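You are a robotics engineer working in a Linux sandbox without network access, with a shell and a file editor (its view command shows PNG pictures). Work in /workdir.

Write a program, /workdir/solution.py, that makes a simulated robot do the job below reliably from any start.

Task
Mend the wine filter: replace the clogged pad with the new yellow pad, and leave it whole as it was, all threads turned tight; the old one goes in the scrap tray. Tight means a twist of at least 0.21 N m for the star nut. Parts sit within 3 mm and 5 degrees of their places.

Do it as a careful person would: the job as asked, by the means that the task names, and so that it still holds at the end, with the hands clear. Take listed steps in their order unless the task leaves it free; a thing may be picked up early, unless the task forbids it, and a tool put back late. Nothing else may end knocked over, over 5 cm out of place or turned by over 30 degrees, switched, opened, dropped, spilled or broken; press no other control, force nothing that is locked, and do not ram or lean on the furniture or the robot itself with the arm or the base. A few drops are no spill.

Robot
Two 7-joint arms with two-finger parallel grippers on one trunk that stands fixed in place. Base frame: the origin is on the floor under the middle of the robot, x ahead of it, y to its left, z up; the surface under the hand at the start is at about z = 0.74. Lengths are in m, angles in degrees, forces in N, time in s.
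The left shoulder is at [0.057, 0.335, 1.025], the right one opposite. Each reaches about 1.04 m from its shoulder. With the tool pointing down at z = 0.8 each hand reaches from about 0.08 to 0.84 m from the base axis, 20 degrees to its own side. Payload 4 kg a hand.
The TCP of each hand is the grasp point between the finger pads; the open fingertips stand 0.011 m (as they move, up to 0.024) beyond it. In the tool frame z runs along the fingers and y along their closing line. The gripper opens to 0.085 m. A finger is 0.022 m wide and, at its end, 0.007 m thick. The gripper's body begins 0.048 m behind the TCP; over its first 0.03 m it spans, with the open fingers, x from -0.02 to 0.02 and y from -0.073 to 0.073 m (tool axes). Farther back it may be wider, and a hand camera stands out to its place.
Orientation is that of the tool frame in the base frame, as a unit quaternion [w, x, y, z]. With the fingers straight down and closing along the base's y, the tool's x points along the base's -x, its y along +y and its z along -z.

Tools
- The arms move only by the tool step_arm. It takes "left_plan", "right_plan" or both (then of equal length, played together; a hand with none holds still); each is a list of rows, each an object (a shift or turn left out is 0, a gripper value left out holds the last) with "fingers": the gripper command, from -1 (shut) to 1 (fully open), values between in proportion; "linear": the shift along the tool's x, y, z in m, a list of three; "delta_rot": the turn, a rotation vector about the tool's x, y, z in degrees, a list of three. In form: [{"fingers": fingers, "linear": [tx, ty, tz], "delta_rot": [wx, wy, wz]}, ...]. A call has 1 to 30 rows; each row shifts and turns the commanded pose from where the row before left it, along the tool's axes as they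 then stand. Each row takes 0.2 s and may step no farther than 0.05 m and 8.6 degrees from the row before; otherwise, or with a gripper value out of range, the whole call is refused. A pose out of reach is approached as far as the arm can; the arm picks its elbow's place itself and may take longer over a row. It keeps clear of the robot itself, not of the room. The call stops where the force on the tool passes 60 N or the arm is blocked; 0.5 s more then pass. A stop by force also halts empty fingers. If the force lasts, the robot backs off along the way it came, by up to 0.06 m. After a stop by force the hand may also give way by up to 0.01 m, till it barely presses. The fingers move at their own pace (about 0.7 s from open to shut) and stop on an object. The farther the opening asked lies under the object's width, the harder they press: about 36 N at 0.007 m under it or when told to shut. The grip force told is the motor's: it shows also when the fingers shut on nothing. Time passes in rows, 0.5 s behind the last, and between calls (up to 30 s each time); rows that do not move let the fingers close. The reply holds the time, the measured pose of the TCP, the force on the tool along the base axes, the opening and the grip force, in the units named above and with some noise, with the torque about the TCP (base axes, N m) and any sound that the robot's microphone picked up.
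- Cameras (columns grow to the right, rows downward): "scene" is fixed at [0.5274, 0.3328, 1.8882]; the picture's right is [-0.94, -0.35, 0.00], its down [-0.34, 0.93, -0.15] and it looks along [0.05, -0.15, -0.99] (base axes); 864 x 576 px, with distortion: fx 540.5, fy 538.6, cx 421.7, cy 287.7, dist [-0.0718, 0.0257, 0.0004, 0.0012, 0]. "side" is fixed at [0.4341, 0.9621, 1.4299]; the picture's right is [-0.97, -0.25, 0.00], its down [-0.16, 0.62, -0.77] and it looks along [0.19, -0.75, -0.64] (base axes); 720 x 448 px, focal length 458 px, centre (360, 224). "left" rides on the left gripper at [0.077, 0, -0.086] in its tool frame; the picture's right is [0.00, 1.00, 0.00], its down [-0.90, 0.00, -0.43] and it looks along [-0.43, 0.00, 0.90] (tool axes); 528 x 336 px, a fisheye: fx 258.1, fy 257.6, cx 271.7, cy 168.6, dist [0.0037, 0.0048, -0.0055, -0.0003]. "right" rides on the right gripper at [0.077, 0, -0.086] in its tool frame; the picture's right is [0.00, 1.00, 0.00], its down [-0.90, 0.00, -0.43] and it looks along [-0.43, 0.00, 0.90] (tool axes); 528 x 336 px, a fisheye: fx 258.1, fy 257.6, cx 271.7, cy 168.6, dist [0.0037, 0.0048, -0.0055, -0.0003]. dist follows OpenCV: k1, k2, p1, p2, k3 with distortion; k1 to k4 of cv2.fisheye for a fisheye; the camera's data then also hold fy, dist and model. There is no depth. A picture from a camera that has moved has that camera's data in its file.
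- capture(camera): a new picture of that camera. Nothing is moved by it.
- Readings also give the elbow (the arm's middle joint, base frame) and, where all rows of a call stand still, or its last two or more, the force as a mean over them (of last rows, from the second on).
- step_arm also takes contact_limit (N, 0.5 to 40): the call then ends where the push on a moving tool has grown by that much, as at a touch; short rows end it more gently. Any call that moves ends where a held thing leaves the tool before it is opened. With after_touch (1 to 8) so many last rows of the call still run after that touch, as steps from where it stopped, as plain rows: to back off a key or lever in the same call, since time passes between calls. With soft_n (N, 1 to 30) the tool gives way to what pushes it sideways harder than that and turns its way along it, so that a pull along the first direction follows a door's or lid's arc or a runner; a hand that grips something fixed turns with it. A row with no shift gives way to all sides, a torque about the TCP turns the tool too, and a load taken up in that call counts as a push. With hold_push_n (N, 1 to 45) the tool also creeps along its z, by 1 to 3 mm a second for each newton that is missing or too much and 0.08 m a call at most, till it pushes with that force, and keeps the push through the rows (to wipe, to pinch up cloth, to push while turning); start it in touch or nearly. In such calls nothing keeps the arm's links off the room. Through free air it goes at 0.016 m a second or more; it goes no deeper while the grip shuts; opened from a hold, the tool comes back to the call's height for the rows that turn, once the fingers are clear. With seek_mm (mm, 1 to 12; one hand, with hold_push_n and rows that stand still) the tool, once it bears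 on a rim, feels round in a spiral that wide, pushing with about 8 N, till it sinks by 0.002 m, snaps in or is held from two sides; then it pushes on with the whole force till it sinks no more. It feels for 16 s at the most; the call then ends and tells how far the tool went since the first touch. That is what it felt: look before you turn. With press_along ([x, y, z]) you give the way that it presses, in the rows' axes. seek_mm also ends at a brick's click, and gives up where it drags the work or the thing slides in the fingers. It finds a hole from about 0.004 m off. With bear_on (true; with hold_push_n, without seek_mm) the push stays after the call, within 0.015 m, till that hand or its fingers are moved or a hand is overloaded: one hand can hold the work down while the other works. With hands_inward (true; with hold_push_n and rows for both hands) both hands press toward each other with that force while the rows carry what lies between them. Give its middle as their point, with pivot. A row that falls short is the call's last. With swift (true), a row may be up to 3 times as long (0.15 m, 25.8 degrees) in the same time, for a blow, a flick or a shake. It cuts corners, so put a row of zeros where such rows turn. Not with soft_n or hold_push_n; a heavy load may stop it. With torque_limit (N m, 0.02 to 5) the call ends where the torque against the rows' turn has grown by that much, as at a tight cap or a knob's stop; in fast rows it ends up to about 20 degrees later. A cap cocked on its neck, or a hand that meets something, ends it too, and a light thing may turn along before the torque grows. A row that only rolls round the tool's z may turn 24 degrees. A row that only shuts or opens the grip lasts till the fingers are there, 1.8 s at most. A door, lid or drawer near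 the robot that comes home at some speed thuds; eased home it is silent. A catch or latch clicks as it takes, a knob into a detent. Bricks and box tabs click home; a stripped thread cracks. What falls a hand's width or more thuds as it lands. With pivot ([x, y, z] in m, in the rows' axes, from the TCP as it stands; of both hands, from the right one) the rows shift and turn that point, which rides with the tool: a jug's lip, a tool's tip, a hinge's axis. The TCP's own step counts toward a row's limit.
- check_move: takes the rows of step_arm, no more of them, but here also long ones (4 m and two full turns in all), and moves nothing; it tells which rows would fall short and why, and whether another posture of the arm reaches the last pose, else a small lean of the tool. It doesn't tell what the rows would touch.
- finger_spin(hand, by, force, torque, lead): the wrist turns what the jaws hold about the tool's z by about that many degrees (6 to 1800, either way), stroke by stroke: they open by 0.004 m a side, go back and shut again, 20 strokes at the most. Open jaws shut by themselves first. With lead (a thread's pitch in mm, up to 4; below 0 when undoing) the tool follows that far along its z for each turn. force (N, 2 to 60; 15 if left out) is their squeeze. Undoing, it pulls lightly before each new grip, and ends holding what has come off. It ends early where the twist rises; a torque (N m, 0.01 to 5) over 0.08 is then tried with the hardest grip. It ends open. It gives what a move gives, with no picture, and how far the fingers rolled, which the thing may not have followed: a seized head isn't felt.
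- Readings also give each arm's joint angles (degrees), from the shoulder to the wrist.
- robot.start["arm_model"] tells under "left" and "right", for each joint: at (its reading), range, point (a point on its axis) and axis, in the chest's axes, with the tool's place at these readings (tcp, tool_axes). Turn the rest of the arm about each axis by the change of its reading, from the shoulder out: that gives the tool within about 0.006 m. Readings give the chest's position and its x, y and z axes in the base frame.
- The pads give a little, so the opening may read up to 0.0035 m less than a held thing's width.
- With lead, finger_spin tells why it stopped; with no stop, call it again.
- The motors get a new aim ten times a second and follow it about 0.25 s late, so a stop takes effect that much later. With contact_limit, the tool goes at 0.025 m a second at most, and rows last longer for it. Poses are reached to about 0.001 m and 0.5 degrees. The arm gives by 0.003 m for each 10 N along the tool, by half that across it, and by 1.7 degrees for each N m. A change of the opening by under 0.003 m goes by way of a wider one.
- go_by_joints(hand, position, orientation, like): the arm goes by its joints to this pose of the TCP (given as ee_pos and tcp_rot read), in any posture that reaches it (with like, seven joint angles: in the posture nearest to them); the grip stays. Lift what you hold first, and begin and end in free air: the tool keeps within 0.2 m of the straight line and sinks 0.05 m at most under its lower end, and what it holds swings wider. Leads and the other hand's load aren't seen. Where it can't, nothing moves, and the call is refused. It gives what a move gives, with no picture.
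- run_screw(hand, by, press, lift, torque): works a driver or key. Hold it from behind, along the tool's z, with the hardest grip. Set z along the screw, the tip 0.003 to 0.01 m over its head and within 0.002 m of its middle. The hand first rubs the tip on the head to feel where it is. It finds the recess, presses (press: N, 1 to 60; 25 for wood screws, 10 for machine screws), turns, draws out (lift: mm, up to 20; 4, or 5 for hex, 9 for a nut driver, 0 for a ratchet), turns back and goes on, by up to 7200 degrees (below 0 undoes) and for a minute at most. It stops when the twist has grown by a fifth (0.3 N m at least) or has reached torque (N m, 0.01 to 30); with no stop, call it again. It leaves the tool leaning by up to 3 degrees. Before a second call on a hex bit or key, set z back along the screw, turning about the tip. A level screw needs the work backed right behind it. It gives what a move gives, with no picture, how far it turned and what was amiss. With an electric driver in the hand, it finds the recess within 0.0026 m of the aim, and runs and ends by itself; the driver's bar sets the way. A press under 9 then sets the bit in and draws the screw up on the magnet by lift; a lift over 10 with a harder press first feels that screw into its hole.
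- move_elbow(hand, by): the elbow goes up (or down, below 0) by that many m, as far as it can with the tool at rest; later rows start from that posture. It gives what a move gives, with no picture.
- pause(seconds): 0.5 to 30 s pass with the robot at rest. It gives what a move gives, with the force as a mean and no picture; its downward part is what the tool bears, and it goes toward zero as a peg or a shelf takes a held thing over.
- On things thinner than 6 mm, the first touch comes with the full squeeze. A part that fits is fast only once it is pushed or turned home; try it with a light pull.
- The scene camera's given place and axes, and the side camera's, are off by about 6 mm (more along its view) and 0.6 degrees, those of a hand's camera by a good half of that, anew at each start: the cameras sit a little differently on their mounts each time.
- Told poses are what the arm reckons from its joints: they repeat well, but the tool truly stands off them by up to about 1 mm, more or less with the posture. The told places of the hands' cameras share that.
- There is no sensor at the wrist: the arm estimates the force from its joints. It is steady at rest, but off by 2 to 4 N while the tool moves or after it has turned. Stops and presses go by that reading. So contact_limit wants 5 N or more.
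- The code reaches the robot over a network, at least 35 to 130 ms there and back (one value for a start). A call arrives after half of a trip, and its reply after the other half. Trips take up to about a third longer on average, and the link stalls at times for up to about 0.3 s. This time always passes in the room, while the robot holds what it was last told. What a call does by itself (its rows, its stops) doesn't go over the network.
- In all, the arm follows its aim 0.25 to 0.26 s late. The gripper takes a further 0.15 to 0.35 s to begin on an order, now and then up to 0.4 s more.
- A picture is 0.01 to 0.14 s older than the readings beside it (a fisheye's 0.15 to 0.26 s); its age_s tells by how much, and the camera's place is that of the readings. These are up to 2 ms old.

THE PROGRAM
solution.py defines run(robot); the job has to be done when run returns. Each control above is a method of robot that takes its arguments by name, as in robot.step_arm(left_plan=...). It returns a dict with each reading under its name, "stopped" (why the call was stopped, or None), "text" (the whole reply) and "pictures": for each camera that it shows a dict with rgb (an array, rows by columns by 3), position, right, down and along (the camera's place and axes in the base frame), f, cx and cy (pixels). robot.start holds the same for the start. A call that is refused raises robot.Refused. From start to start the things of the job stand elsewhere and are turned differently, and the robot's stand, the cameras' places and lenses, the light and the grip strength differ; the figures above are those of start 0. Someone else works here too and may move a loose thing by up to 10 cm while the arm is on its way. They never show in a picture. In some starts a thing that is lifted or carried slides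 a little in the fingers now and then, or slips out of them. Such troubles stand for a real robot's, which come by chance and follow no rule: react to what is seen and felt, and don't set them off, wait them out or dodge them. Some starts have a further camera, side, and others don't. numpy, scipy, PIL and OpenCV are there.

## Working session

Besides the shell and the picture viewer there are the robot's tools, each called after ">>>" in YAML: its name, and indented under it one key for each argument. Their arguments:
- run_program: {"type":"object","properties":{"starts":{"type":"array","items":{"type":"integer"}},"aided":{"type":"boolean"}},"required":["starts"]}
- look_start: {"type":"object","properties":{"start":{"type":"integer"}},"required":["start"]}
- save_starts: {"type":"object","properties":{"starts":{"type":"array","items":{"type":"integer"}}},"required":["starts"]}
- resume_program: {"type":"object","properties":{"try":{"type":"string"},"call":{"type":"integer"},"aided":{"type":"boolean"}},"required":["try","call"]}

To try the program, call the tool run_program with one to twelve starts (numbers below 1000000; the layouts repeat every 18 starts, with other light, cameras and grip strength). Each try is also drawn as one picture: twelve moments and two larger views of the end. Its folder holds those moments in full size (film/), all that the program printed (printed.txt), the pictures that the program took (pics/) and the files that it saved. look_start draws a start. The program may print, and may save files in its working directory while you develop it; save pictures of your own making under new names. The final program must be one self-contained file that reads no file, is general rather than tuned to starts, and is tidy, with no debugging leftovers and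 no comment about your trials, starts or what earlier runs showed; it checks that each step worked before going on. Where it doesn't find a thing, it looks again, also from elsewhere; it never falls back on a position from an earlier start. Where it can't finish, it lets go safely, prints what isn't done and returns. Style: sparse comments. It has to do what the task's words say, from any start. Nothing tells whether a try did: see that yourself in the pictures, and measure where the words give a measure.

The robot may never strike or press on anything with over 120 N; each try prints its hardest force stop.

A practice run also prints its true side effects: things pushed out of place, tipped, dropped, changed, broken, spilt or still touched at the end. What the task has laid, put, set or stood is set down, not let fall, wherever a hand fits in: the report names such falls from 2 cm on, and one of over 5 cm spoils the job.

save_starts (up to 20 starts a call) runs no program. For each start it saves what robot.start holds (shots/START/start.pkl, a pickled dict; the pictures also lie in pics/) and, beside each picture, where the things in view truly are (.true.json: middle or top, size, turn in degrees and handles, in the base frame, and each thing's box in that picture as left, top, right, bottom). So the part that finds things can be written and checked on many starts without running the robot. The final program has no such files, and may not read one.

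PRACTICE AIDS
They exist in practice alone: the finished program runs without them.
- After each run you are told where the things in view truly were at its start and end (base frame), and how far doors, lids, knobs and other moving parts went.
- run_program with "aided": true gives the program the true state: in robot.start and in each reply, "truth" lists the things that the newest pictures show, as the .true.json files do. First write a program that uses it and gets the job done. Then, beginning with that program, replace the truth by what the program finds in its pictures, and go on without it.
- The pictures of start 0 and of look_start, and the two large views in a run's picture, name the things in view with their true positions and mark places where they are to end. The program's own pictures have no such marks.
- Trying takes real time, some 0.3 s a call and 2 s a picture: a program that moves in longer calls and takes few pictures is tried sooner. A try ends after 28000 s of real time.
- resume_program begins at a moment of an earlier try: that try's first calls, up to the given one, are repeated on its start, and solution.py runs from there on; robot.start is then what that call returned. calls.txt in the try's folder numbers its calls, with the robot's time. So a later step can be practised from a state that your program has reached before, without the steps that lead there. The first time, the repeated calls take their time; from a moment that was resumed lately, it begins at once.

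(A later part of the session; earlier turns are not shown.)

>>> run_program:
  starts: [102,106,107,20,36,39,43,48,49,53,55,56]
  aided: true

```text
start 102: the program ran to its end; ended at 1056 s after 616 calls; force stops 0; side effects: none; picture: runs/027_start102/film.png
truly, at the start (base frame, m): filter base middle [0.616, 0.154, 0.78], turned -71.0 degrees; yellow pad middle [0.602, 0.497, 0.764], turned -91.0 degrees; red filter plate middle [0.629, 0.158, 0.786], turned -71.0 degrees; white pad middle [0.629, 0.158, 0.794], turned -71.0 degrees; filter head middle [0.629, 0.158, 0.832], turned -71.0 degrees; star nut middle [0.605, 0.224, 0.821], turned -71.0 degrees; star nut middle [0.652, 0.092, 0.821], turned -71.0 degrees; clogged pad middle [0.629, 0.158, 0.778], turned -71.0 degrees; scrap top [0.617, -0.141, 0.744], turned -102.0 degrees; scrap tray middle [0.617, -0.141, 0.751], turned -102.0 degrees
truly, at the end (base frame, m): filter base middle [0.616, 0.154, 0.78], turned -71.0 degrees; yellow pad middle [0.628, 0.158, 0.778], turned -71.0 degrees; red filter plate middle [0.629, 0.159, 0.786], turned -71.0 degrees; white pad middle [0.629, 0.157, 0.794], turned -71.0 degrees; filter head middle [0.628, 0.157, 0.832], turned -71.0 degrees; star nut middle [0.605, 0.224, 0.821], turned 94.0 degrees; star nut middle [0.652, 0.092, 0.821], turned 58.0 degrees; clogged pad middle [0.615, -0.142, 0.746], turned -102.0 degrees; scrap top [0.617, -0.141, 0.744], turned -102.0 degrees; muslin middle [0.4, -0.533, 0.759], its own corners [[0.305, -0.573, 0.741], [0.348, -0.5, 0.741], [0.453, -0.508, 0.741], [0.394, -0.604, 0.742]], 23% lying open; blue glass cloth middle [0.576, -0.557, 0.76], its own corners [[0.573, -0.56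, 0.741], [0.62, -0.44, 0.758], [0.628, -0.485, 0.771], [0.477, -0.613, 0.741]], 22% lying open; pad board middle [0.677, 0.496, 0.751], turned -91.0 degrees
drop first star nut (545.6 319.9 770.6|109.17 t0.3)
Starting the step again: the first star nut has slipped.
drop yellow pad (629.7 159.6 831.6|109.20 t0.1)
Starting the step again: the yellow pad has slipped.
drop first star nut (610.0 185.2 906.7|83.70 t0.3)
Starting the step again: the first star nut has slipped.
END 1563.0692863464355

start 106: the program ran to its end; ended at 726 s after 340 calls; force stops 0; side effects: none; picture: runs/027_start106/film.png
truly, at the start (base frame, m): filter base middle [0.596, 0.187, 0.78], turned -96.0 degrees; yellow pad middle [0.569, 0.474, 0.764], turned -87.0 degrees; red filter plate middle [0.61, 0.186, 0.786], turned -96.0 degrees; white pad middle [0.61, 0.186, 0.794], turned -96.0 degrees; filter head middle [0.61, 0.186, 0.832], turned -96.0 degrees; star nut middle [0.618, 0.256, 0.821], turned -96.0 degrees; star nut middle [0.602, 0.116, 0.821], turned -96.0 degrees; clogged pad middle [0.61, 0.186, 0.778], turned -96.0 degrees; scrap top [0.625, -0.152, 0.744], turned -68.0 degrees; scrap tray middle [0.625, -0.152, 0.751], turned -68.0 degrees; pad board middle [0.644, 0.478, 0.751], turned -87.0 degrees
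truly, at the end (base frame, m): filter base middle [0.596, 0.187, 0.78], turned -96.0 degrees; yellow pad middle [0.569, 0.474, 0.764], turned -87.0 degrees; red filter plate middle [0.61, 0.186, 0.786], turned -96.0 degrees; white pad middle [0.61, 0.186, 0.794], turned -96.0 degrees; filter head middle [0.61, 0.187, 0.832], turned -95.0 degrees; star nut middle [0.467, 0.271, 0.753], turned -96.0 degrees; star nut middle [0.588, 0.076, 0.753], turned 36.0 degrees; clogged pad middle [0.609, 0.186, 0.778], turned -96.0 degrees; scrap top [0.625, -0.153, 0.744], turned -68.0 degrees; muslin middle [0.4, -0.533, 0.759], its own corners [[0.305, -0.573, 0.741], [0.348, -0.5, 0.741], [0.453, -0.508, 0.741], [0.394, -0.604, 0.742]], 23% lying open; blue glass cloth middle [0.576, -0.557, 0.76], its own corners [[0.573, -0.56, 0.741], [0.62, -0.44, 0.758], [0.628, -0.485, 0.771], [0.477, -0.613, 0.741]], 22% lying open; pad board middle [0.644, 0.478, 0.751], turned -87.0 degrees
drop second star nut (582.2 101.7 842.5|-77.18 t0.5)
Starting the step again: the second star nut has slipped.
FAILED 2 take off the second nut Trouble('the second star nut cannot be picked up')

start 107: the program ran to its end; ended at 329 s after 139 calls; force stops 0; side effects: none; picture: runs/027_start107/film.png
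truly, at the start (base frame, m): filter base middle [0.514, 0.14, 0.78], turned -103.0 degrees; yellow pad middle [0.536, 0.455, 0.764], turned -97.0 degrees; red filter plate middle [0.527, 0.137, 0.786], turned -103.0 degrees; white pad middle [0.527, 0.137, 0.794], turned -103.0 degrees; filter head middle [0.527, 0.137, 0.832], turned -103.0 degrees; star nut middle [0.543, 0.205, 0.821], turned -103.0 degrees; star nut middle [0.511, 0.069, 0.821], turned -103.0 degrees; clogged pad middle [0.527, 0.137, 0.778], turned -103.0 degrees; scrap top [0.556, -0.183, 0.744], turned -86.0 degrees; scrap tray middle [0.556, -0.183, 0.751], turned -86.0 degrees
truly, at the end (base frame, m): filter base middle [0.514, 0.14, 0.78], turned -103.0 degrees; yellow pad middle [0.536, 0.455, 0.764], turned -97.0 degrees; red filter plate middle [0.527, 0.137, 0.786], turned -103.0 degrees; white pad middle [0.527, 0.137, 0.794], turned -103.0 degrees; filter head middle [0.527, 0.137, 0.832], turned -103.0 degrees; star nut middle [0.508, 0.212, 0.779], turned 86.0 degrees; star nut middle [0.511, 0.069, 0.821], turned -103.0 degrees; clogged pad middle [0.527, 0.137, 0.778], turned -103.0 degrees; scrap top [0.556, -0.183, 0.744], turned -86.0 degrees; muslin middle [0.35, -0.583, 0.759], its own corners [[0.255, -0.623, 0.741], [0.298, -0.55, 0.741], [0.403, -0.558, 0.741], [0.344, -0.654, 0.742]], 23% lying open; blue glass cloth middle [0.526, -0.607, 0.76], its own corners [[0.523, -0.61, 0.741], [0.57, -0.49, 0.758], [0.578, -0.535, 0.771], [0.427, -0.663, 0.741]], 22% lying open; pad board middle [0.61, 0.446, 0.751], turned -97.0 degrees
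drop first star nut (516.2 211.3 839.8|-75.98 t0.1)
Starting the step again: the first star nut has slipped.
FAILED 1 take off the first nut Trouble('the first star nut cannot be made out')

start 20: the program ran to its end; ended at 1320 s after 773 calls; force stops 0; side effects: none; picture: runs/027_start20/film.png
truly, at the start (base frame, m): filter base middle [0.526, 0.166, 0.78], turned -55.0 degrees; yellow pad middle [0.559, 0.486, 0.764], turned -89.0 degrees; red filter plate middle [0.537, 0.174, 0.786], turned -55.0 degrees; white pad middle [0.537, 0.174, 0.794], turned -55.0 degrees; filter head middle [0.537, 0.174, 0.832], turned -55.0 degrees; star nut middle [0.497, 0.231, 0.821], turned -55.0 degrees; star nut middle [0.578, 0.117, 0.821], turned -55.0 degrees; clogged pad middle [0.537, 0.174, 0.778], turned -55.0 degrees; scrap top [0.572, -0.156, 0.744], turned -69.0 degrees; scrap tray middle [0.572, -0.156, 0.751], turned -69.0 degrees
truly, at the end (base frame, m): filter base middle [0.526, 0.166, 0.78], turned -55.0 degrees; yellow pad middle [0.536, 0.174, 0.778], turned -55.0 degrees; red filter plate middle [0.536, 0.174, 0.786], turned -55.0 degrees; white pad middle [0.537, 0.174, 0.794], turned -55.0 degrees; filter head middle [0.537, 0.173, 0.832], turned -54.0 degrees; star nut middle [0.496, 0.231, 0.821], turned 2.0 degrees; star nut middle [0.577, 0.117, 0.821], turned 6.0 degrees; clogged pad middle [0.568, -0.156, 0.746], turned -69.0 degrees; scrap top [0.572, -0.156, 0.744], turned -69.0 degrees; muslin middle [0.35, -0.533, 0.759], its own corners [[0.255, -0.573, 0.741], [0.298, -0.5, 0.741], [0.403, -0.509, 0.741], [0.344, -0.604, 0.742]], 23% lying open; blue glass cloth middle [0.525, -0.557, 0.76],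 its own corners [[0.523, -0.56, 0.741], [0.569, -0.44, 0.758], [0.577, -0.485, 0.771], [0.427, -0.613, 0.741]], 22% lying open; pad board middle [0.634, 0.488, 0.751], turned -89.0 degrees
drop filter head (385.8 -40.0 840.2|57.49 t0.3)
Starting the step again: the filter head has slipped.
drop red plate (492.7 270.6 864.2|113.47 t0.1)
Starting the step again: the red plate has slipped.
Starting the step again: the red plate has slipped.
drop first star nut (516.1 197.5 903.3|87.76 t0.3)
Starting the step again: the first star nut has slipped.
drop first star nut (506.9 233.2 854.5|132.07 t90.7)
Starting the step again: the first star nut has slipped.
Starting the step again: the first star nut has slipped.
drop second star nut (463.9 117.8 871.6|87.72 t0.2)
Starting the step again: the second star nut has slipped.
END 2125.23317527771

start 36: the program ran to its end; ended at 1359 s after 792 calls; force stops 0; side effects: none; picture: runs/027_start36/film.png
truly, at the start (base frame, m): filter base middle [0.699, 0.195, 0.78], turned -96.0 degrees; yellow pad middle [0.581, 0.49, 0.764], turned -87.0 degrees; red filter plate middle [0.712, 0.194, 0.786], turned -96.0 degrees; white pad middle [0.712, 0.194, 0.794], turned -96.0 degrees; filter head middle [0.712, 0.194, 0.832], turned -96.0 degrees; star nut middle [0.719, 0.263, 0.821], turned -96.0 degrees; star nut middle [0.706, 0.124, 0.821], turned -96.0 degrees; clogged pad middle [0.712, 0.194, 0.778], turned -96.0 degrees; scrap top [0.625, -0.158, 0.744], turned -98.0 degrees; scrap tray middle [0.625, -0.158, 0.751], turned -98.0 degrees; pad board middle [0.656, 0.495, 0.751], turned -87.0 degrees
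truly, at the end (base frame, m): filter base middle [0.699, 0.195, 0.78], turned -96.0 degrees; yellow pad middle [0.713, 0.193, 0.778], turned -96.0 degrees; red filter plate middle [0.713, 0.194, 0.786], turned -96.0 degrees; white pad middle [0.713, 0.194, 0.794], turned -96.0 degrees; filter head middle [0.713, 0.192, 0.832], turned -96.0 degrees; star nut middle [0.719, 0.263, 0.821], turned -141.0 degrees; star nut middle [0.706, 0.124, 0.821], turned 129.0 degrees; clogged pad middle [0.619, -0.155, 0.746], turned -98.0 degrees; scrap top [0.625, -0.158, 0.744], turned -98.0 degrees; muslin middle [0.4, -0.533, 0.759], its own corners [[0.305, -0.573, 0.741], [0.348, -0.5, 0.741], [0.453, -0.508, 0.741], [0.394, -0.604, 0.742]], 23% lying open; blue glass cloth middle [0.576, -0.557, 0.76], its own corners [[0.573, -0.56, 0.741], [0.62, -0.44, 0.758], [0.628, -0.485, 0.771], [0.477, -0.613, 0.741]], 22% lying open; pad board middle [0.656, 0.495, 0.751], turned -87.0 degrees
drop first star nut (587.6 258.8 842.1|117.71 t0.3)
Starting the step again: the first star nut has slipped.
drop first star nut (579.8 291.8 851.8|-69.48 t50.0)
Starting the step again: the first star nut has slipped.
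Starting the step again: the yellow pad has slipped.
drop yellow pad (656.2 185.5 871.3|84.69 t0.4)
Starting the step again: the yellow pad has slipped.
drop yellow pad (626.9 183.1 833.6|84.53 t0.3)
Starting the step again: the yellow pad has slipped.
drop filter head (702.5 195.3 839.6|84.55 t0.3)
Starting the step again: the filter head has slipped.
drop filter head (712.3 194.9 832.9|84.28 t0.1)
Starting the step again: the filter head has slipped.
drop second star nut (534.3 249.6 784.0|-48.15 t89.9)
Starting the step again: the second star nut has slipped.
drop second star nut (679.9 204.8 904.5|61.85 t1.2)
Starting the step again: the second star nut has slipped.
END 2016.5803825855255

start 39: the program ran to its end; ended at 1236 s after 684 calls; force stops 0; side effects: none; picture: runs/027_start39/film.png
truly, at the start (base frame, m): filter base middle [0.68, 0.15, 0.78], turned -97.0 degrees; yellow pad middle [0.593, 0.457, 0.764], turned -99.0 degrees; red filter plate middle [0.693, 0.148, 0.786], turned -97.0 degrees; white pad middle [0.693, 0.148, 0.794], turned -97.0 degrees; filter head middle [0.693, 0.148, 0.832], turned -97.0 degrees; star nut middle [0.701, 0.218, 0.821], turned -97.0 degrees; star nut middle [0.685, 0.079, 0.821], turned -97.0 degrees; clogged pad middle [0.693, 0.148, 0.778], turned -97.0 degrees; scrap top [0.628, -0.15, 0.744], turned -95.0 degrees; scrap tray middle [0.628, -0.15, 0.751], turned -95.0 degrees
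truly, at the end (base frame, m): filter base middle [0.68, 0.15, 0.78], turned -96.0 degrees; yellow pad middle [0.694, 0.148, 0.778], turned -96.0 degrees; red filter plate middle [0.693, 0.147, 0.786], turned -96.0 degrees; white pad middle [0.694, 0.148, 0.794], turned -96.0 degrees; filter head middle [0.694, 0.147, 0.832], turned -97.0 degrees; star nut middle [0.701, 0.218, 0.821], turned -89.0 degrees; star nut middle [0.686, 0.079, 0.821], turned 130.0 degrees; clogged pad middle [0.629, -0.151, 0.746], turned -95.0 degrees; scrap top [0.629, -0.151, 0.744], turned -95.0 degrees; muslin middle [0.4, -0.533, 0.759], its own corners [[0.305, -0.573, 0.741], [0.348, -0.5, 0.741], [0.453, -0.508, 0.741], [0.394, -0.604, 0.742]], 23% lying open; blue glass cloth middle [0.576, -0.557, 0.76], its own corners [[0.573, -0.56, 0.741], [0.62, -0.44, 0.758], [0.628, -0.485, 0.771], [0.477, -0.613, 0.741]], 22% lying open; pad board middle [0.668, 0.446, 0.751], turned -99.0 degrees
drop first star nut (625.5 219.1 840.8|-152.32 t0.5)
Starting the step again: the first star nut has slipped.
drop first star nut (516.4 220.3 769.5|98.93 t0.2)
Starting the step again: the first star nut has slipped.
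drop second star nut (675.0 79.9 839.9|-52.65 t0.5)
Starting the step again: the second star nut has slipped.
drop second star nut (584.4 86.7 865.1|-114.37 t173.2)
Starting the step again: the second star nut has slipped.
drop filter head (692.5 148.3 840.7|83.59 t0.1)
Starting the step again: the filter head has slipped.
Starting the step again: the yellow pad has slipped.
drop yellow pad (603.2 247.3 870.3|82.60 t0.1)
Starting the step again: the yellow pad has slipped.
END 1781.457059621811

start 43: the program ran to its end; ended at 1149 s after 675 calls; force stops 0; side effects: none; picture: runs/027_start43/film.png
truly, at the start (base frame, m): filter base middle [0.583, 0.125, 0.78], turned -119.0 degrees; yellow pad middle [0.551, 0.432, 0.764], turned -98.0 degrees; red filter plate middle [0.595, 0.118, 0.786], turned -119.0 degrees; white pad middle [0.595, 0.118, 0.794], turned -119.0 degrees; filter head middle [0.595, 0.118, 0.832], turned -119.0 degrees; star nut middle [0.629, 0.18, 0.821], turned -119.0 degrees; star nut middle [0.562, 0.057, 0.821], turned -119.0 degrees; clogged pad middle [0.595, 0.118, 0.778], turned -119.0 degrees; scrap top [0.549, -0.188, 0.744], turned -87.0 degrees; scrap tray middle [0.549, -0.188, 0.751], turned -87.0 degrees
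truly, at the end (base frame, m): filter base middle [0.583, 0.125, 0.78], turned -119.0 degrees; yellow pad middle [0.596, 0.119, 0.778], turned -119.0 degrees; red filter plate middle [0.596, 0.118, 0.786], turned -118.0 degrees; white pad middle [0.596, 0.119, 0.794], turned -119.0 degrees; filter head middle [0.595, 0.118, 0.832], turned -119.0 degrees; star nut middle [0.629, 0.18, 0.821], turned -72.0 degrees; star nut middle [0.562, 0.057, 0.821], turned -67.0 degrees; clogged pad middle [0.55, -0.187, 0.746], turned -87.0 degrees; scrap top [0.55, -0.189, 0.744], turned -87.0 degrees; muslin middle [0.35, -0.583, 0.759], its own corners [[0.255, -0.623, 0.741], [0.298, -0.55, 0.741], [0.403, -0.559, 0.741], [0.344, -0.654, 0.742]], 23% lying open; blue glass cloth middle [0.525, -0.607, 0.76], its own corners [[0.523, -0.61, 0.741], [0.569, -0.49, 0.758], [0.577, -0.535, 0.771], [0.427, -0.663, 0.741]], 22% lying open; pad board middle [0.625, 0.422, 0.751], turned -98.0 degrees
drop first star nut (586.3 201.2 841.4|-116.18 t0.1)
Starting the step again: the first star nut has slipped.
drop yellow pad (566.7 125.5 872.0|61.04 t0.4)
Starting the step again: the yellow pad has slipped.
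drop filter head (594.2 118.0 831.7|60.87 t0.2)
Starting the step again: the filter head has slipped.
drop second star nut (578.6 89.0 886.5|121.57 t0.6)
Starting the step again: the second star nut has slipped.
drop second star nut (567.5 132.0 902.1|91.26 t4.5)
Starting the step again: the second star nut has slipped.
END 1718.6399722099304

start 48: the program ran to its end; ended at 1200 s after 691 calls; force stops 0; side effects: none; picture: runs/027_start48/film.png
truly, at the start (base frame, m): filter base middle [0.616, 0.153, 0.78], turned -71.0 degrees; yellow pad middle [0.602, 0.496, 0.764], turned -91.0 degrees; red filter plate middle [0.629, 0.158, 0.786], turned -71.0 degrees; white pad middle [0.629, 0.158, 0.794], turned -71.0 degrees; filter head middle [0.629, 0.158, 0.832], turned -71.0 degrees; star nut middle [0.605, 0.224, 0.821], turned -71.0 degrees; star nut middle [0.652, 0.092, 0.821], turned -71.0 degrees; clogged pad middle [0.629, 0.158, 0.778], turned -71.0 degrees; scrap top [0.616, -0.141, 0.744], turned -102.0 degrees; scrap tray middle [0.616, -0.141, 0.751], turned -102.0 degrees
truly, at the end (base frame, m): filter base middle [0.616, 0.153, 0.78], turned -71.0 degrees; yellow pad middle [0.63, 0.157, 0.778], turned -71.0 degrees; red filter plate middle [0.63, 0.158, 0.786], turned -70.0 degrees; white pad middle [0.628, 0.158, 0.794], turned -70.0 degrees; filter head middle [0.63, 0.157, 0.832], turned -71.0 degrees; star nut middle [0.606, 0.224, 0.821], turned -62.0 degrees; star nut middle [0.652, 0.092, 0.821], turned -67.0 degrees; clogged pad middle [0.615, -0.142, 0.746], turned -102.0 degrees; scrap top [0.617, -0.141, 0.744], turned -102.0 degrees; muslin middle [0.4, -0.533, 0.759], its own corners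 [[0.305, -0.573, 0.741], [0.348, -0.5, 0.741], [0.453, -0.509, 0.741], [0.394, -0.604, 0.742]], 23% lying open; blue glass cloth middle [0.575, -0.557, 0.76], its own corners [[0.573, -0.56, 0.741], [0.619, -0.44, 0.758], [0.627, -0.485, 0.771], [0.477, -0.613, 0.741]], 22% lying open; pad board middle [0.677, 0.495, 0.751], turned -91.0 degrees
drop second star nut (630.5 85.5 840.4|-44.42 t0.7)
Starting the step again: the second star nut has slipped.
drop first star nut (616.2 197.6 881.2|162.19 t2.5)
Starting the step again: the first star nut has slipped.
drop first star nut (624.9 171.7 901.9|147.45 t0.9)
Starting the step again: the first star nut has slipped.
drop second star nut (629.2 158.7 918.4|139.03 t0.4)
Starting the step again: the second star nut has slipped.
END 1853.4325754642487

start 49: the program ran to its end; ended at 1153 s after 669 calls; force stops 0; side effects: none; picture: runs/027_start49/film.png
truly, at the start (base frame, m): filter base middle [0.615, 0.199, 0.78], turned -86.0 degrees; yellow pad middle [0.593, 0.45, 0.764], turned -87.0 degrees; red filter plate middle [0.628, 0.2, 0.786], turned -86.0 degrees; white pad middle [0.628, 0.2, 0.794], turned -86.0 degrees; filter head middle [0.628, 0.2, 0.832], turned -86.0 degrees; star nut middle [0.624, 0.27, 0.821], turned -86.0 degrees; star nut middle [0.633, 0.13, 0.821], turned -86.0 degrees; clogged pad middle [0.628, 0.2, 0.778], turned -86.0 degrees; scrap top [0.606, -0.16, 0.744], turned -82.0 degrees; scrap tray middle [0.606, -0.16, 0.751], turned -82.0 degrees
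truly, at the end (base frame, m): filter base middle [0.615, 0.199, 0.78], turned -86.0 degrees; yellow pad middle [0.628, 0.2, 0.778], turned -87.0 degrees; red filter plate middle [0.628, 0.2, 0.786], turned 94.0 degrees; white pad middle [0.628, 0.2, 0.794], turned -87.0 degrees; filter head middle [0.629, 0.2, 0.832], turned -87.0 degrees; star nut middle [0.624, 0.27, 0.821], turned -119.0 degrees; star nut middle [0.633, 0.13, 0.821], turned 56.0 degrees; clogged pad middle [0.606, -0.161, 0.746], turned -82.0 degrees; scrap top [0.607, -0.161, 0.744], turned -82.0 degrees; muslin middle [0.4, -0.533, 0.759], its own corners [[0.305, -0.573, 0.741], [0.348, -0.5, 0.741], [0.453, -0.509, 0.741], [0.394, -0.604, 0.742]], 23% lying open; blue glass cloth middle [0.575, -0.557, 0.76], its own corners [[0.573, -0.56, 0.741], [0.619, -0.44, 0.758], [0.627, -0.485, 0.771], [0.477, -0.613, 0.741]], 22% lying open; pad board middle [0.667, 0.453, 0.751], turned -87.0 degrees
drop first star nut (466.0 269.7 772.5|93.67 t0.3)
Starting the step again: the first star nut has slipped.
drop first star nut (445.5 257.1 841.1|-96.59 t7.4)
Starting the step again: the first star nut has slipped.
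drop red plate (496.6 21.6 863.5|91.47 t0.3)
Starting the step again: the red plate has slipped.
drop yellow pad (591.8 448.5 844.7|93.08 t0.2)
Starting the step again: the yellow pad has slipped.
END 1728.63689494133

start 53: the program ran to its end; ended at 1205 s after 717 calls; force stops 0; side effects: none; picture: runs/027_start53/film.png
truly, at the start (base frame, m): filter base middle [0.514, 0.14, 0.78], turned -103.0 degrees; yellow pad middle [0.536, 0.455, 0.764], turned -97.0 degrees; red filter plate middle [0.527, 0.137, 0.786], turned -103.0 degrees; white pad middle [0.527, 0.137, 0.794], turned -103.0 degrees; filter head middle [0.527, 0.137, 0.832], turned -103.0 degrees; star nut middle [0.543, 0.205, 0.821], turned -103.0 degrees; star nut middle [0.511, 0.069, 0.821], turned -103.0 degrees; clogged pad middle [0.527, 0.137, 0.778], turned -103.0 degrees; scrap top [0.556, -0.183, 0.744], turned -86.0 degrees; pad board middle [0.61, 0.446, 0.751], turned -97.0 degrees; scrap tray middle [0.556, -0.183, 0.751], turned -86.0 degrees
truly, at the end (base frame, m): filter base middle [0.514, 0.14, 0.78], turned -104.0 degrees; yellow pad middle [0.527, 0.137, 0.778], turned -104.0 degrees; red filter plate middle [0.528, 0.136, 0.786], turned -104.0 degrees; white pad middle [0.527, 0.137, 0.794], turned 76.0 degrees; filter head middle [0.527, 0.136, 0.832], turned -104.0 degrees; star nut middle [0.544, 0.205, 0.821], turned -22.0 degrees; star nut middle [0.511, 0.069, 0.821], turned 8.0 degrees; clogged pad middle [0.558, -0.183, 0.746], turned -86.0 degrees; scrap top [0.557, -0.183, 0.744], turned -86.0 degrees; muslin middle [0.35, -0.583, 0.759], its own corners [[0.255, -0.623, 0.741], [0.298, -0.55, 0.741], [0.403, -0.558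, 0.741], [0.344, -0.654, 0.742]], 23% lying open; blue glass cloth middle [0.526, -0.607, 0.76], its own corners [[0.523, -0.61, 0.741], [0.57, -0.49, 0.758], [0.578, -0.535, 0.771], [0.427, -0.663, 0.741]], 22% lying open; pad board middle [0.61, 0.446, 0.751], turned -97.0 degrees
drop first star nut (394.6 240.3 808.6|137.25 t0.0)
Starting the step again: the first star nut has slipped.
drop filter head (361.4 420.6 806.3|90.02 t0.2)
Starting the step again: the filter head has slipped.
drop yellow pad (535.3 454.4 872.6|83.43 t0.4)
Starting the step again: the yellow pad has slipped.
drop yellow pad (528.0 137.3 831.1|76.93 t0.2)
Starting the step again: the yellow pad has slipped.
drop white pad (440.3 137.1 875.5|76.80 t0.4)
Starting the step again: the white pad has slipped.
drop first star nut (542.7 202.0 855.4|-88.50 t0.8)
Starting the step again: the first star nut has slipped.
drop second star nut (489.0 85.9 892.0|116.38 t0.7)
Starting the step again: the second star nut has slipped.
drop second star nut (351.2 143.6 840.1|-69.03 t7.7)
Starting the step again: the second star nut has slipped.
END 1762.0417687892914

start 55: the program ran to its end; ended at 1105 s after 629 calls; force stops 0; side effects: none; picture: runs/027_start55/film.png
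truly, at the start (base frame, m): filter base middle [0.642, 0.093, 0.78], turned -99.0 degrees; yellow pad middle [0.513, 0.385, 0.764], turned -99.0 degrees; red filter plate middle [0.655, 0.091, 0.786], turned -99.0 degrees; white pad middle [0.655, 0.091, 0.794], turned -99.0 degrees; filter head middle [0.655, 0.091, 0.832], turned -99.0 degrees; star nut middle [0.666, 0.161, 0.821], turned -99.0 degrees; star nut middle [0.645, 0.022, 0.821], turned -99.0 degrees; clogged pad middle [0.655, 0.091, 0.778], turned -99.0 degrees; scrap top [0.571, -0.205, 0.744], turned -92.0 degrees; pad board middle [0.588, 0.374, 0.751], turned -99.0 degrees; scrap tray middle [0.571, -0.205, 0.751], turned -92.0 degrees
truly, at the end (base frame, m): filter base middle [0.642, 0.094, 0.78], turned -98.0 degrees; yellow pad middle [0.655, 0.093, 0.778], turned -99.0 degrees; red filter plate middle [0.654, 0.092, 0.786], turned 81.0 degrees; white pad middle [0.654, 0.092, 0.794], turned -99.0 degrees; filter head middle [0.655, 0.092, 0.832], turned -99.0 degrees; star nut middle [0.665, 0.161, 0.821], turned 93.0 degrees; star nut middle [0.645, 0.022, 0.821], turned -123.0 degrees; clogged pad middle [0.578, -0.205, 0.746], turned -93.0 degrees; scrap top [0.577, -0.206, 0.744], turned -94.0 degrees; muslin middle [0.35, -0.633, 0.759], its own corners [[0.255, -0.673, 0.741], [0.298, -0.6, 0.741], [0.403, -0.609, 0.741], [0.344, -0.704, 0.742]], 23% lying open; pad board middle [0.588, 0.374, 0.751], turned -99.0 degrees; blue glass cloth middle [0.525, -0.657, 0.76], its own corners [[0.523, -0.66, 0.741], [0.569, -0.54, 0.758], [0.577, -0.585, 0.771], [0.427, -0.713, 0.741]], 22% lying open
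drop red plate (456.0 -69.9 862.9|87.81 t0.4)
Starting the step again: the red plate has slipped.
drop second star nut (558.5 67.1 872.0|69.94 t1.1)
Starting the step again: the second star nut has slipped.
drop second star nut (497.6 42.1 851.9|158.34 t0.2)
Starting the step again: the second star nut has slipped.
END 1607.5306370258331

start 56: the program ran to its end; ended at 1093 s after 647 calls; force stops 0; side effects: none; picture: runs/027_start56/film.png
truly, at the start (base frame, m): filter base middle [0.526, 0.166, 0.78], turned -55.0 degrees; yellow pad middle [0.559, 0.486, 0.764], turned -89.0 degrees; red filter plate middle [0.537, 0.174, 0.786], turned -55.0 degrees; white pad middle [0.537, 0.174, 0.794], turned -55.0 degrees; filter head middle [0.537, 0.174, 0.832], turned -55.0 degrees; star nut middle [0.497, 0.231, 0.821], turned -55.0 degrees; star nut middle [0.578, 0.117, 0.821], turned -55.0 degrees; clogged pad middle [0.537, 0.174, 0.778], turned -55.0 degrees; scrap top [0.572, -0.156, 0.744], turned -69.0 degrees; scrap tray middle [0.572, -0.156, 0.751], turned -69.0 degrees; pad board middle [0.634, 0.488, 0.751], turned -89.0 degrees
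truly, at the end (base frame, m): filter base middle [0.526, 0.166, 0.78], turned -54.0 degrees; yellow pad middle [0.538, 0.173, 0.778], turned -55.0 degrees; red filter plate middle [0.537, 0.173, 0.786], turned -54.0 degrees; white pad middle [0.537, 0.173, 0.794], turned -54.0 degrees; filter head middle [0.537, 0.173, 0.832], turned -55.0 degrees; star nut middle [0.496, 0.231, 0.821], turned -112.0 degrees; star nut middle [0.578, 0.117, 0.821], turned -118.0 degrees; clogged pad middle [0.575, -0.157, 0.746], turned -69.0 degrees; scrap top [0.572, -0.157, 0.744], turned -69.0 degrees; muslin middle [0.35, -0.533, 0.759], its own corners [[0.255, -0.573, 0.741], [0.298, -0.5, 0.741], [0.403, -0.509, 0.741], [0.344, -0.604, 0.742]], 23% lying open; blue glass cloth middle [0.525, -0.557, 0.76], its own corners [[0.523, -0.56, 0.741], [0.569, -0.44, 0.758], [0.577, -0.485, 0.771], [0.427, -0.613, 0.741]], 22% lying open; pad board middle [0.634, 0.488, 0.751], turned -89.0 degrees
drop second star nut (550.6 98.9 841.4|-43.35 t0.6)
Starting the step again: the second star nut has slipped.
drop second star nut (369.8 -27.3 850.8|113.96 t56.8)
Starting the step again: the second star nut has slipped.
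drop red plate (479.1 105.3 864.1|126.11 t0.3)
Starting the step again: the red plate has slipped.
drop red plate (466.2 105.2 842.4|125.52 t10.6)
Starting the step again: the red plate has slipped.
END 1598.8991854190826
```

```bash
cd /workdir; grep -n "DROP" runs/027_start106/log.txt; awk '/!!! DROP/{f=1} f' runs/027_start106/log.txt | grep -E "spot|refit|DROP|turn_over|take<|set_down" | cut -c1-230 | head -90
```

```text
137:!!! DROP second star nut (582.2 101.7 842.5|-77.18 t0.5)
!!! DROP second star nut (582.2 101.7 842.5|-77.18 t0.5)
    spot second star nut False exp False [([0.467, 0.271, 0.753], -96.0, 0), ([0.585, 0.076, 0.753], 38.0, 0)]
    spot second star nut False exp False [([0.467, 0.271, 0.753], -96.0, 0), ([0.585, 0.076, 0.753], 38.0, 0)]
    spot second star nut False exp False [([0.467, 0.271, 0.753], -96.0, 0), ([0.585, 0.076, 0.753], 38.0, 0)]
    spot second star nut (566.8 93.6 776.5|57.79 t90.0) n24 sh0.89 exp False [([0.467, 0.271, 0.753], -96.0, 0), ([0.585, 0.076, 0.753], 38.0, 0)]
    spot second star nut (585.3 76.3 740.0|39.42 t0.0) n45 sh0.78 exp (566.8 93.6 776.5|57.79 t90.0) [([0.467, 0.271, 0.753], -96.0, 0), ([0.585, 0.076, 0.753], 38.0, 0)]
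    spot second star nut (584.4 76.7 740.0|38.25 t0.0) n39 sh0.87 exp (585.3 76.3 740.0|39.42 t0.0) [([0.467, 0.271, 0.753], -96.0, 0), ([0.585, 0.076, 0.753], 38.0, 0)]
    spot second star nut (585.2 76.6 740.0|37.94 t0.0) n45 sh0.87 exp (584.4 76.7 740.0|38.25 t0.0) [([0.467, 0.271, 0.753], -96.0, 0), ([0.585, 0.076, 0.753], 38.0, 0)]
    spot second star nut False exp (585.2 76.6 740.0|37.94 t0.0) [([0.467, 0.271, 0.753], -96.0, 0), ([0.585, 0.076, 0.753], 38.0, 0)]
    spot second star nut False exp False [([0.467, 0.271, 0.753], -96.0, 0), ([0.585, 0.076, 0.753], 38.0, 0)]
    spot second star nut False exp False [([0.467, 0.271, 0.753], -96.0, 0), ([0.585, 0.076, 0.753], 38.0, 0)]
    spot second star nut (585.5 76.5 740.0|95.36 t0.0) n45 sh0.83 exp False [([0.467, 0.271, 0.753], -96.0, 0), ([0.585, 0.076, 0.753], 38.0, 0)]
    spot second star nut (585.2 76.0 740.0|96.02 t0.0) n37 sh0.64 exp (585.5 76.5 740.0|95.36 t0.0) [([0.467, 0.271, 0.753], -96.0, 0), ([0.586, 0.076, 0.753], 38.0, 0)]
    spot second star nut (585.2 76.1 740.0|95.33 t0.0) n40 sh0.69 exp (585.2 76.0 740.0|96.02 t0.0) [([0.467, 0.271, 0.753], -96.0, 0), ([0.586, 0.076, 0.753], 38.0, 0)]
    spot second star nut False exp (585.2 76.1 740.0|95.33 t0.0) [([0.467, 0.271, 0.753], -96.0, 0), ([0.586, 0.076, 0.753], 38.0, 0)]
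    spot second star nut False exp False [([0.467, 0.271, 0.753], -96.0, 0), ([0.586, 0.076, 0.753], 38.0, 0)]
    spot second star nut False exp False [([0.467, 0.271, 0.753], -96.0, 0), ([0.586, 0.076, 0.753], 38.0, 0)]
    spot second star nut (586.4 76.3 740.0|36.35 t0.0) n45 sh0.83 exp False [([0.467, 0.271, 0.753], -96.0, 0), ([0.586, 0.076, 0.753], 38.0, 0)]
    spot second star nut (587.1 76.2 740.0|36.71 t0.0) n37 sh0.64 exp (586.4 76.3 740.0|36.35 t0.0) [([0.467, 0.271, 0.753], -96.0, 0), ([0.588, 0.076, 0.753], 36.0, 0)]
    spot second star nut (586.7 76.0 740.0|36.98 t0.0) n36 sh0.62 exp (587.1 76.2 740.0|36.71 t0.0) [([0.467, 0.271, 0.753], -96.0, 0), ([0.588, 0.076, 0.753], 36.0, 0)]
    spot second star nut (587.9 76.3 740.0|35.75 t0.0) n45 sh0.78 exp (586.7 76.0 740.0|36.98 t0.0) [([0.467, 0.271, 0.753], -96.0, 0), ([0.588, 0.076, 0.753], 36.0, 0)]
    spot second star nut (588.0 76.3 740.0|35.28 t0.0) n43 sh0.74 exp (587.9 76.3 740.0|35.75 t0.0) [([0.467, 0.271, 0.753], -96.0, 0), ([0.588, 0.076, 0.753], 36.0, 0)]
    spot second star nut False exp (588.0 76.3 740.0|35.28 t0.0) [([0.467, 0.271, 0.753], -96.0, 0), ([0.588, 0.076, 0.753], 36.0, 0)]
    spot second star nut False exp False [([0.467, 0.271, 0.753], -96.0, 0), ([0.588, 0.076, 0.753], 36.0, 0)]
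    spot second star nut False exp False [([0.467, 0.271, 0.753], -96.0, 0), ([0.588, 0.076, 0.753], 36.0, 0)]
    spot second star nut False exp False [([0.467, 0.271, 0.753], -96.0, 0), ([0.588, 0.076, 0.753], 36.0, 0)]
    spot second star nut False exp False [([0.467, 0.271, 0.753], -96.0, 0), ([0.588, 0.076, 0.753], 36.0, 0)]
    spot second star nut False exp False [([0.467, 0.271, 0.753], -96.0, 0), ([0.588, 0.076, 0.753], 36.0, 0)]
    spot second star nut False exp False [([0.467, 0.271, 0.753], -96.0, 0), ([0.588, 0.076, 0.753], 36.0, 0)]
    spot second star nut False exp False [([0.467, 0.271, 0.753], -96.0, 0), ([0.588, 0.076, 0.753], 36.0, 0)]
    spot second star nut False exp False [([0.467, 0.271, 0.753], -96.0, 0), ([0.588, 0.076, 0.753], 36.0, 0)]
    spot second star nut False exp False [([0.467, 0.271, 0.753], -96.0, 0), ([0.588, 0.076, 0.753], 36.0, 0)]
    spot second star nut False exp False [([0.467, 0.271, 0.753], -96.0, 0), ([0.588, 0.076, 0.753], 36.0, 0)]
    spot second star nut False exp False [([0.467, 0.271, 0.753], -96.0, 0), ([0.588, 0.076, 0.753], 36.0, 0)]
    spot second star nut False exp False [([0.467, 0.271, 0.753], -96.0, 0), ([0.588, 0.076, 0.753], 36.0, 0)]
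    spot second star nut (605.5 78.8 748.0|-121.35 t65.0) n41 sh0.75 exp False [([0.467, 0.271, 0.753], -96.0, 0), ([0.588, 0.076, 0.753], 36.0, 0)]
    spot second star nut (648.5 -19.4 752.0|-131.00 t65.0) n27 sh0.48 exp (605.5 78.8 748.0|-121.35 t65.0) [([0.467, 0.271, 0.753], -96.0, 0), ([0.588, 0.076, 0.753], 36.0, 0)]
    spot second star nut (651.4 -17.5 752.0|-112.73 t65.0) n26 sh0.46 exp (648.5 -19.4 752.0|-131.00 t65.0) [([0.467, 0.271, 0.753], -96.0, 0), ([0.588, 0.076, 0.753], 36.0, 0)]
    spot second star nut (586.9 75.9 740.0|39.62 t0.0) n37 sh0.66 exp (651.4 -17.5 752.0|-112.73 t65.0) [([0.467, 0.271, 0.753], -96.0, 0), ([0.588, 0.076, 0.753], 36.0, 0)]
    spot second star nut False exp (586.9 75.9 740.0|39.62 t0.0) [([0.467, 0.271, 0.753], -96.0, 0), ([0.588, 0.076, 0.753], 36.0, 0)]
    spot second star nut False exp False [([0.467, 0.271, 0.753], -96.0, 0), ([0.588, 0.076, 0.753], 36.0, 0)]
    spot second star nut False exp False [([0.467, 0.271, 0.753], -96.0, 0), ([0.588, 0.076, 0.753], 36.0, 0)]
    spot second star nut False exp False [([0.467, 0.271, 0.753], -96.0, 0), ([0.588, 0.076, 0.753], 36.0, 0)]
    spot second star nut False exp False [([0.467, 0.271, 0.753], -96.0, 0), ([0.588, 0.076, 0.753], 36.0, 0)]
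    spot second star nut False exp False [([0.467, 0.271, 0.753], -96.0, 0), ([0.588, 0.076, 0.753], 36.0, 0)]
    spot second star nut False exp False [([0.467, 0.271, 0.753], -96.0, 0), ([0.588, 0.076, 0.753], 36.0, 0)]
    spot second star nut False exp False [([0.467, 0.271, 0.753], -96.0, 0), ([0.588, 0.076, 0.753], 36.0, 0)]
    spot second star nut False exp False [([0.467, 0.271, 0.753], -96.0, 0), ([0.588, 0.076, 0.753], 36.0, 0)]
    spot second star nut False exp False [([0.467, 0.271, 0.753], -96.0, 0), ([0.588, 0.076, 0.753], 36.0, 0)]
    spot second star nut False exp False [([0.467, 0.271, 0.753], -96.0, 0), ([0.588, 0.076, 0.753], 36.0, 0)]
    spot second star nut False exp False [([0.467, 0.271, 0.753], -96.0, 0), ([0.588, 0.076, 0.753], 36.0, 0)]
    spot second star nut False exp False [([0.467, 0.271, 0.753], -96.0, 0), ([0.588, 0.076, 0.753], 36.0, 0)]
    spot second star nut (588.4 76.2 740.0|34.60 t0.0) n42 sh0.78 exp False [([0.467, 0.271, 0.753], -96.0, 0), ([0.588, 0.076, 0.753], 36.0, 0)]
```

```bash
cd /workdir; awk '/!!! DROP/{f=1} f' runs/027_start107/log.txt | grep -E "spot|refit|DROP|turn_over|take<|set_down|capture" | cut -c1-230 | head -90; cat dev/tv.py
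```

```text
!!! DROP first star nut (516.2 211.3 839.8|-75.98 t0.1)
  #72 capture
    spot first star nut False exp False [([0.508, 0.212, 0.779], 86.0, 17), ([0.511, 0.069, 0.821], -103.0, 0)]
  #75 capture
    spot first star nut False exp False [([0.508, 0.212, 0.779], 86.0, 17), ([0.511, 0.069, 0.821], -103.0, 0)]
  #78 capture
    spot first star nut False exp False [([0.508, 0.212, 0.779], 86.0, 17), ([0.511, 0.069, 0.821], -103.0, 0)]
  #81 capture
    spot first star nut (838.4 -74.6 754.5|-0.98 t90.0) n43 sh0.78 exp False [([0.508, 0.212, 0.779], 86.0, 17), ([0.511, 0.069, 0.821], -103.0, 0)]
  #85 capture
    spot first star nut False exp (838.4 -74.6 754.5|-0.98 t90.0) [([0.508, 0.212, 0.779], 86.0, 17), ([0.511, 0.069, 0.821], -103.0, 0)]
  #88 capture
    spot first star nut False exp False [([0.508, 0.212, 0.779], 86.0, 17), ([0.511, 0.069, 0.821], -103.0, 0)]
  #91 capture
    spot first star nut False exp False [([0.508, 0.212, 0.779], 86.0, 17), ([0.511, 0.069, 0.821], -103.0, 0)]
  #94 capture
    spot first star nut False exp False [([0.508, 0.212, 0.779], 86.0, 17), ([0.511, 0.069, 0.821], -103.0, 0)]
  #97 capture
    spot first star nut False exp False [([0.508, 0.212, 0.779], 86.0, 17), ([0.511, 0.069, 0.821], -103.0, 0)]
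  #100 capture
    spot first star nut False exp False [([0.508, 0.212, 0.779], 86.0, 17), ([0.511, 0.069, 0.821], -103.0, 0)]
  #103 capture
    spot first star nut False exp False [([0.508, 0.212, 0.779], 86.0, 17), ([0.511, 0.069, 0.821], -103.0, 0)]
  #106 capture
    spot first star nut False exp False [([0.508, 0.212, 0.779], 86.0, 17), ([0.511, 0.069, 0.821], -103.0, 0)]
  #109 capture
    spot first star nut (831.1 -70.4 748.0|52.08 t65.0) n53 sh0.87 exp False [([0.508, 0.212, 0.779], 86.0, 17), ([0.511, 0.069, 0.821], -103.0, 0)]
  #118 capture
    spot first star nut False exp (831.1 -70.4 748.0|52.08 t65.0) [([0.508, 0.212, 0.779], 86.0, 17), ([0.511, 0.069, 0.821], -103.0, 0)]
  #121 capture
    spot first star nut (812.5 246.0 754.5|167.41 t90.0) n25 sh0.83 exp False [([0.508, 0.212, 0.779], 86.0, 17), ([0.511, 0.069, 0.821], -103.0, 0)]
  #124 capture
    spot first star nut (831.3 225.3 748.0|82.59 t65.0) n38 sh0.73 exp (812.5 246.0 754.5|167.41 t90.0) [([0.508, 0.212, 0.779], 86.0, 17), ([0.511, 0.069, 0.821], -103.0, 0)]
  #127 capture
    spot first star nut (829.3 177.1 748.0|108.53 t65.0) n24 sh0.63 exp (831.3 225.3 748.0|82.59 t65.0) [([0.508, 0.212, 0.779], 86.0, 17), ([0.511, 0.069, 0.821], -103.0, 0)]
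  #130 capture
    spot first star nut (827.9 218.7 748.0|81.18 t65.0) n45 sh0.71 exp (829.3 177.1 748.0|108.53 t65.0) [([0.508, 0.212, 0.779], 86.0, 17), ([0.511, 0.069, 0.821], -103.0, 0)]
  #133 capture
    spot first star nut (823.2 184.8 748.0|43.28 t65.0) n19 sh0.66 exp (827.9 218.7 748.0|81.18 t65.0) [([0.508, 0.212, 0.779], 86.0, 17), ([0.511, 0.069, 0.821], -103.0, 0)]
  #136 capture
    spot first star nut (815.8 -63.2 748.0|51.57 t65.0) n34 sh0.74 exp (823.2 184.8 748.0|43.28 t65.0) [([0.508, 0.212, 0.779], 86.0, 17), ([0.511, 0.069, 0.821], -103.0, 0)]
import sys,pickle,json,time; sys.path.insert(0,'dev')
from vis import *
np.set_printoptions(precision=2,suppress=True,linewidth=200)
def tool_of(d):
    q=d['left_tcp_rot'];T=shift(*d['left_ee_pos']);T[:3,:3]=Rotation.from_quat([*q[1:],q[0]]).as_matrix();return T
def start(s):
    d=pickle.load(open(f'shots/{s}/start.pkl','rb')); p=d['pictures']['left']
    on=np.linalg.inv(tool_of(d))@camera_pose(p)
    return View(p,on,np.zeros(6),0.085),on
def ld(f,on,mount,tint):
    d=pickle.load(open(f,'rb')); v=View(d['pictures']['left'],on,mount,d['before']['left_grip_width'],tint); v.d=d; return v
def draw(v,fits,k=1.2,tag=''):
    im=v.rgb[:,:,::-1].astype(np.uint8).copy()
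    cs,_=cv2.findContours(v.clear.astype(np.uint8),cv2.RETR_LIST,cv2.CHAIN_APPROX_NONE); cv2.drawContours(im,cs,-1,(255,128,0),1)
    im=cv2.resize(im,None,fx=k,fy=k,interpolation=cv2.INTER_CUBIC)
    for sh,f in fits:
        pts,_,_=sh.silhouette(place(np.linalg.inv(f.pose),v.pose[:3,3])); px=v.project(place(f.pose,pts))
        e=Edges(sh,v,f.pose,2); ok=np.zeros(len(px),bool)
        if len(e.points): ok[np.where(e.found)[0][np.abs(e.misses(f.pose))<1]]=1
        for p,o,s in zip(px,ok,e.seen):
            cv2.circle(im,tuple((((p+.5)*k-.5)*16).astype(int)),20,(0,200,0) if o else (255,0,255) if s else (128,128,128),-1,cv2.LINE_AA,4)
    cv2.putText(im,tag,(5,16),0,0.5,(255,0,0),2)
    return im
def grid(ims,cols,out='pics/m.png'):
    ims=list(ims)
    while len(ims)%cols: ims.append(ims[0]*0)
    cv2.imwrite(out,np.vstack([np.hstack(ims[i:i+cols]) for i in range(0,len(ims),cols)]))
def ps(T): return '(%.1f %.1f %.1f | yaw %.2f rx %.2f ry %.2f)'%(*(T[:3,3]*1e3),yaw_of(T),np.degrees(np.arcsin(T[2,1])),-np.degrees(np.arcsin(T[2,0])))
def fs(f): return ps(f.pose)+' n%d sh%.2f'%(f.count,f.share)
ALL = {s.name: s for s in [BASE, TRAY, BOARD, CLOGGED, YELLOW, PLATE, WHITE, HEAD, *NUTS]}
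def cap(run,n,mount=None):
    d=pickle.load(open(f'runs/{run}/c{n:03d}.pkl','rb')); p=d['p']; st=d['state']
    p['rgb']=cv2.imdecode(np.frombuffer(p['png'],np.uint8),1)
    v=View(p,st['on_tool'],st['mount'] if mount is None else mount,d['opening'],st['tint']); v.st=st; v.truth=d['truth']; v.n=n; return v
def caps(run):
    import glob
    return sorted(int(f[-7:-4]) for f in glob.glob(f'runs/{run}/c[0-9][0-9][0-9].pkl'))
```

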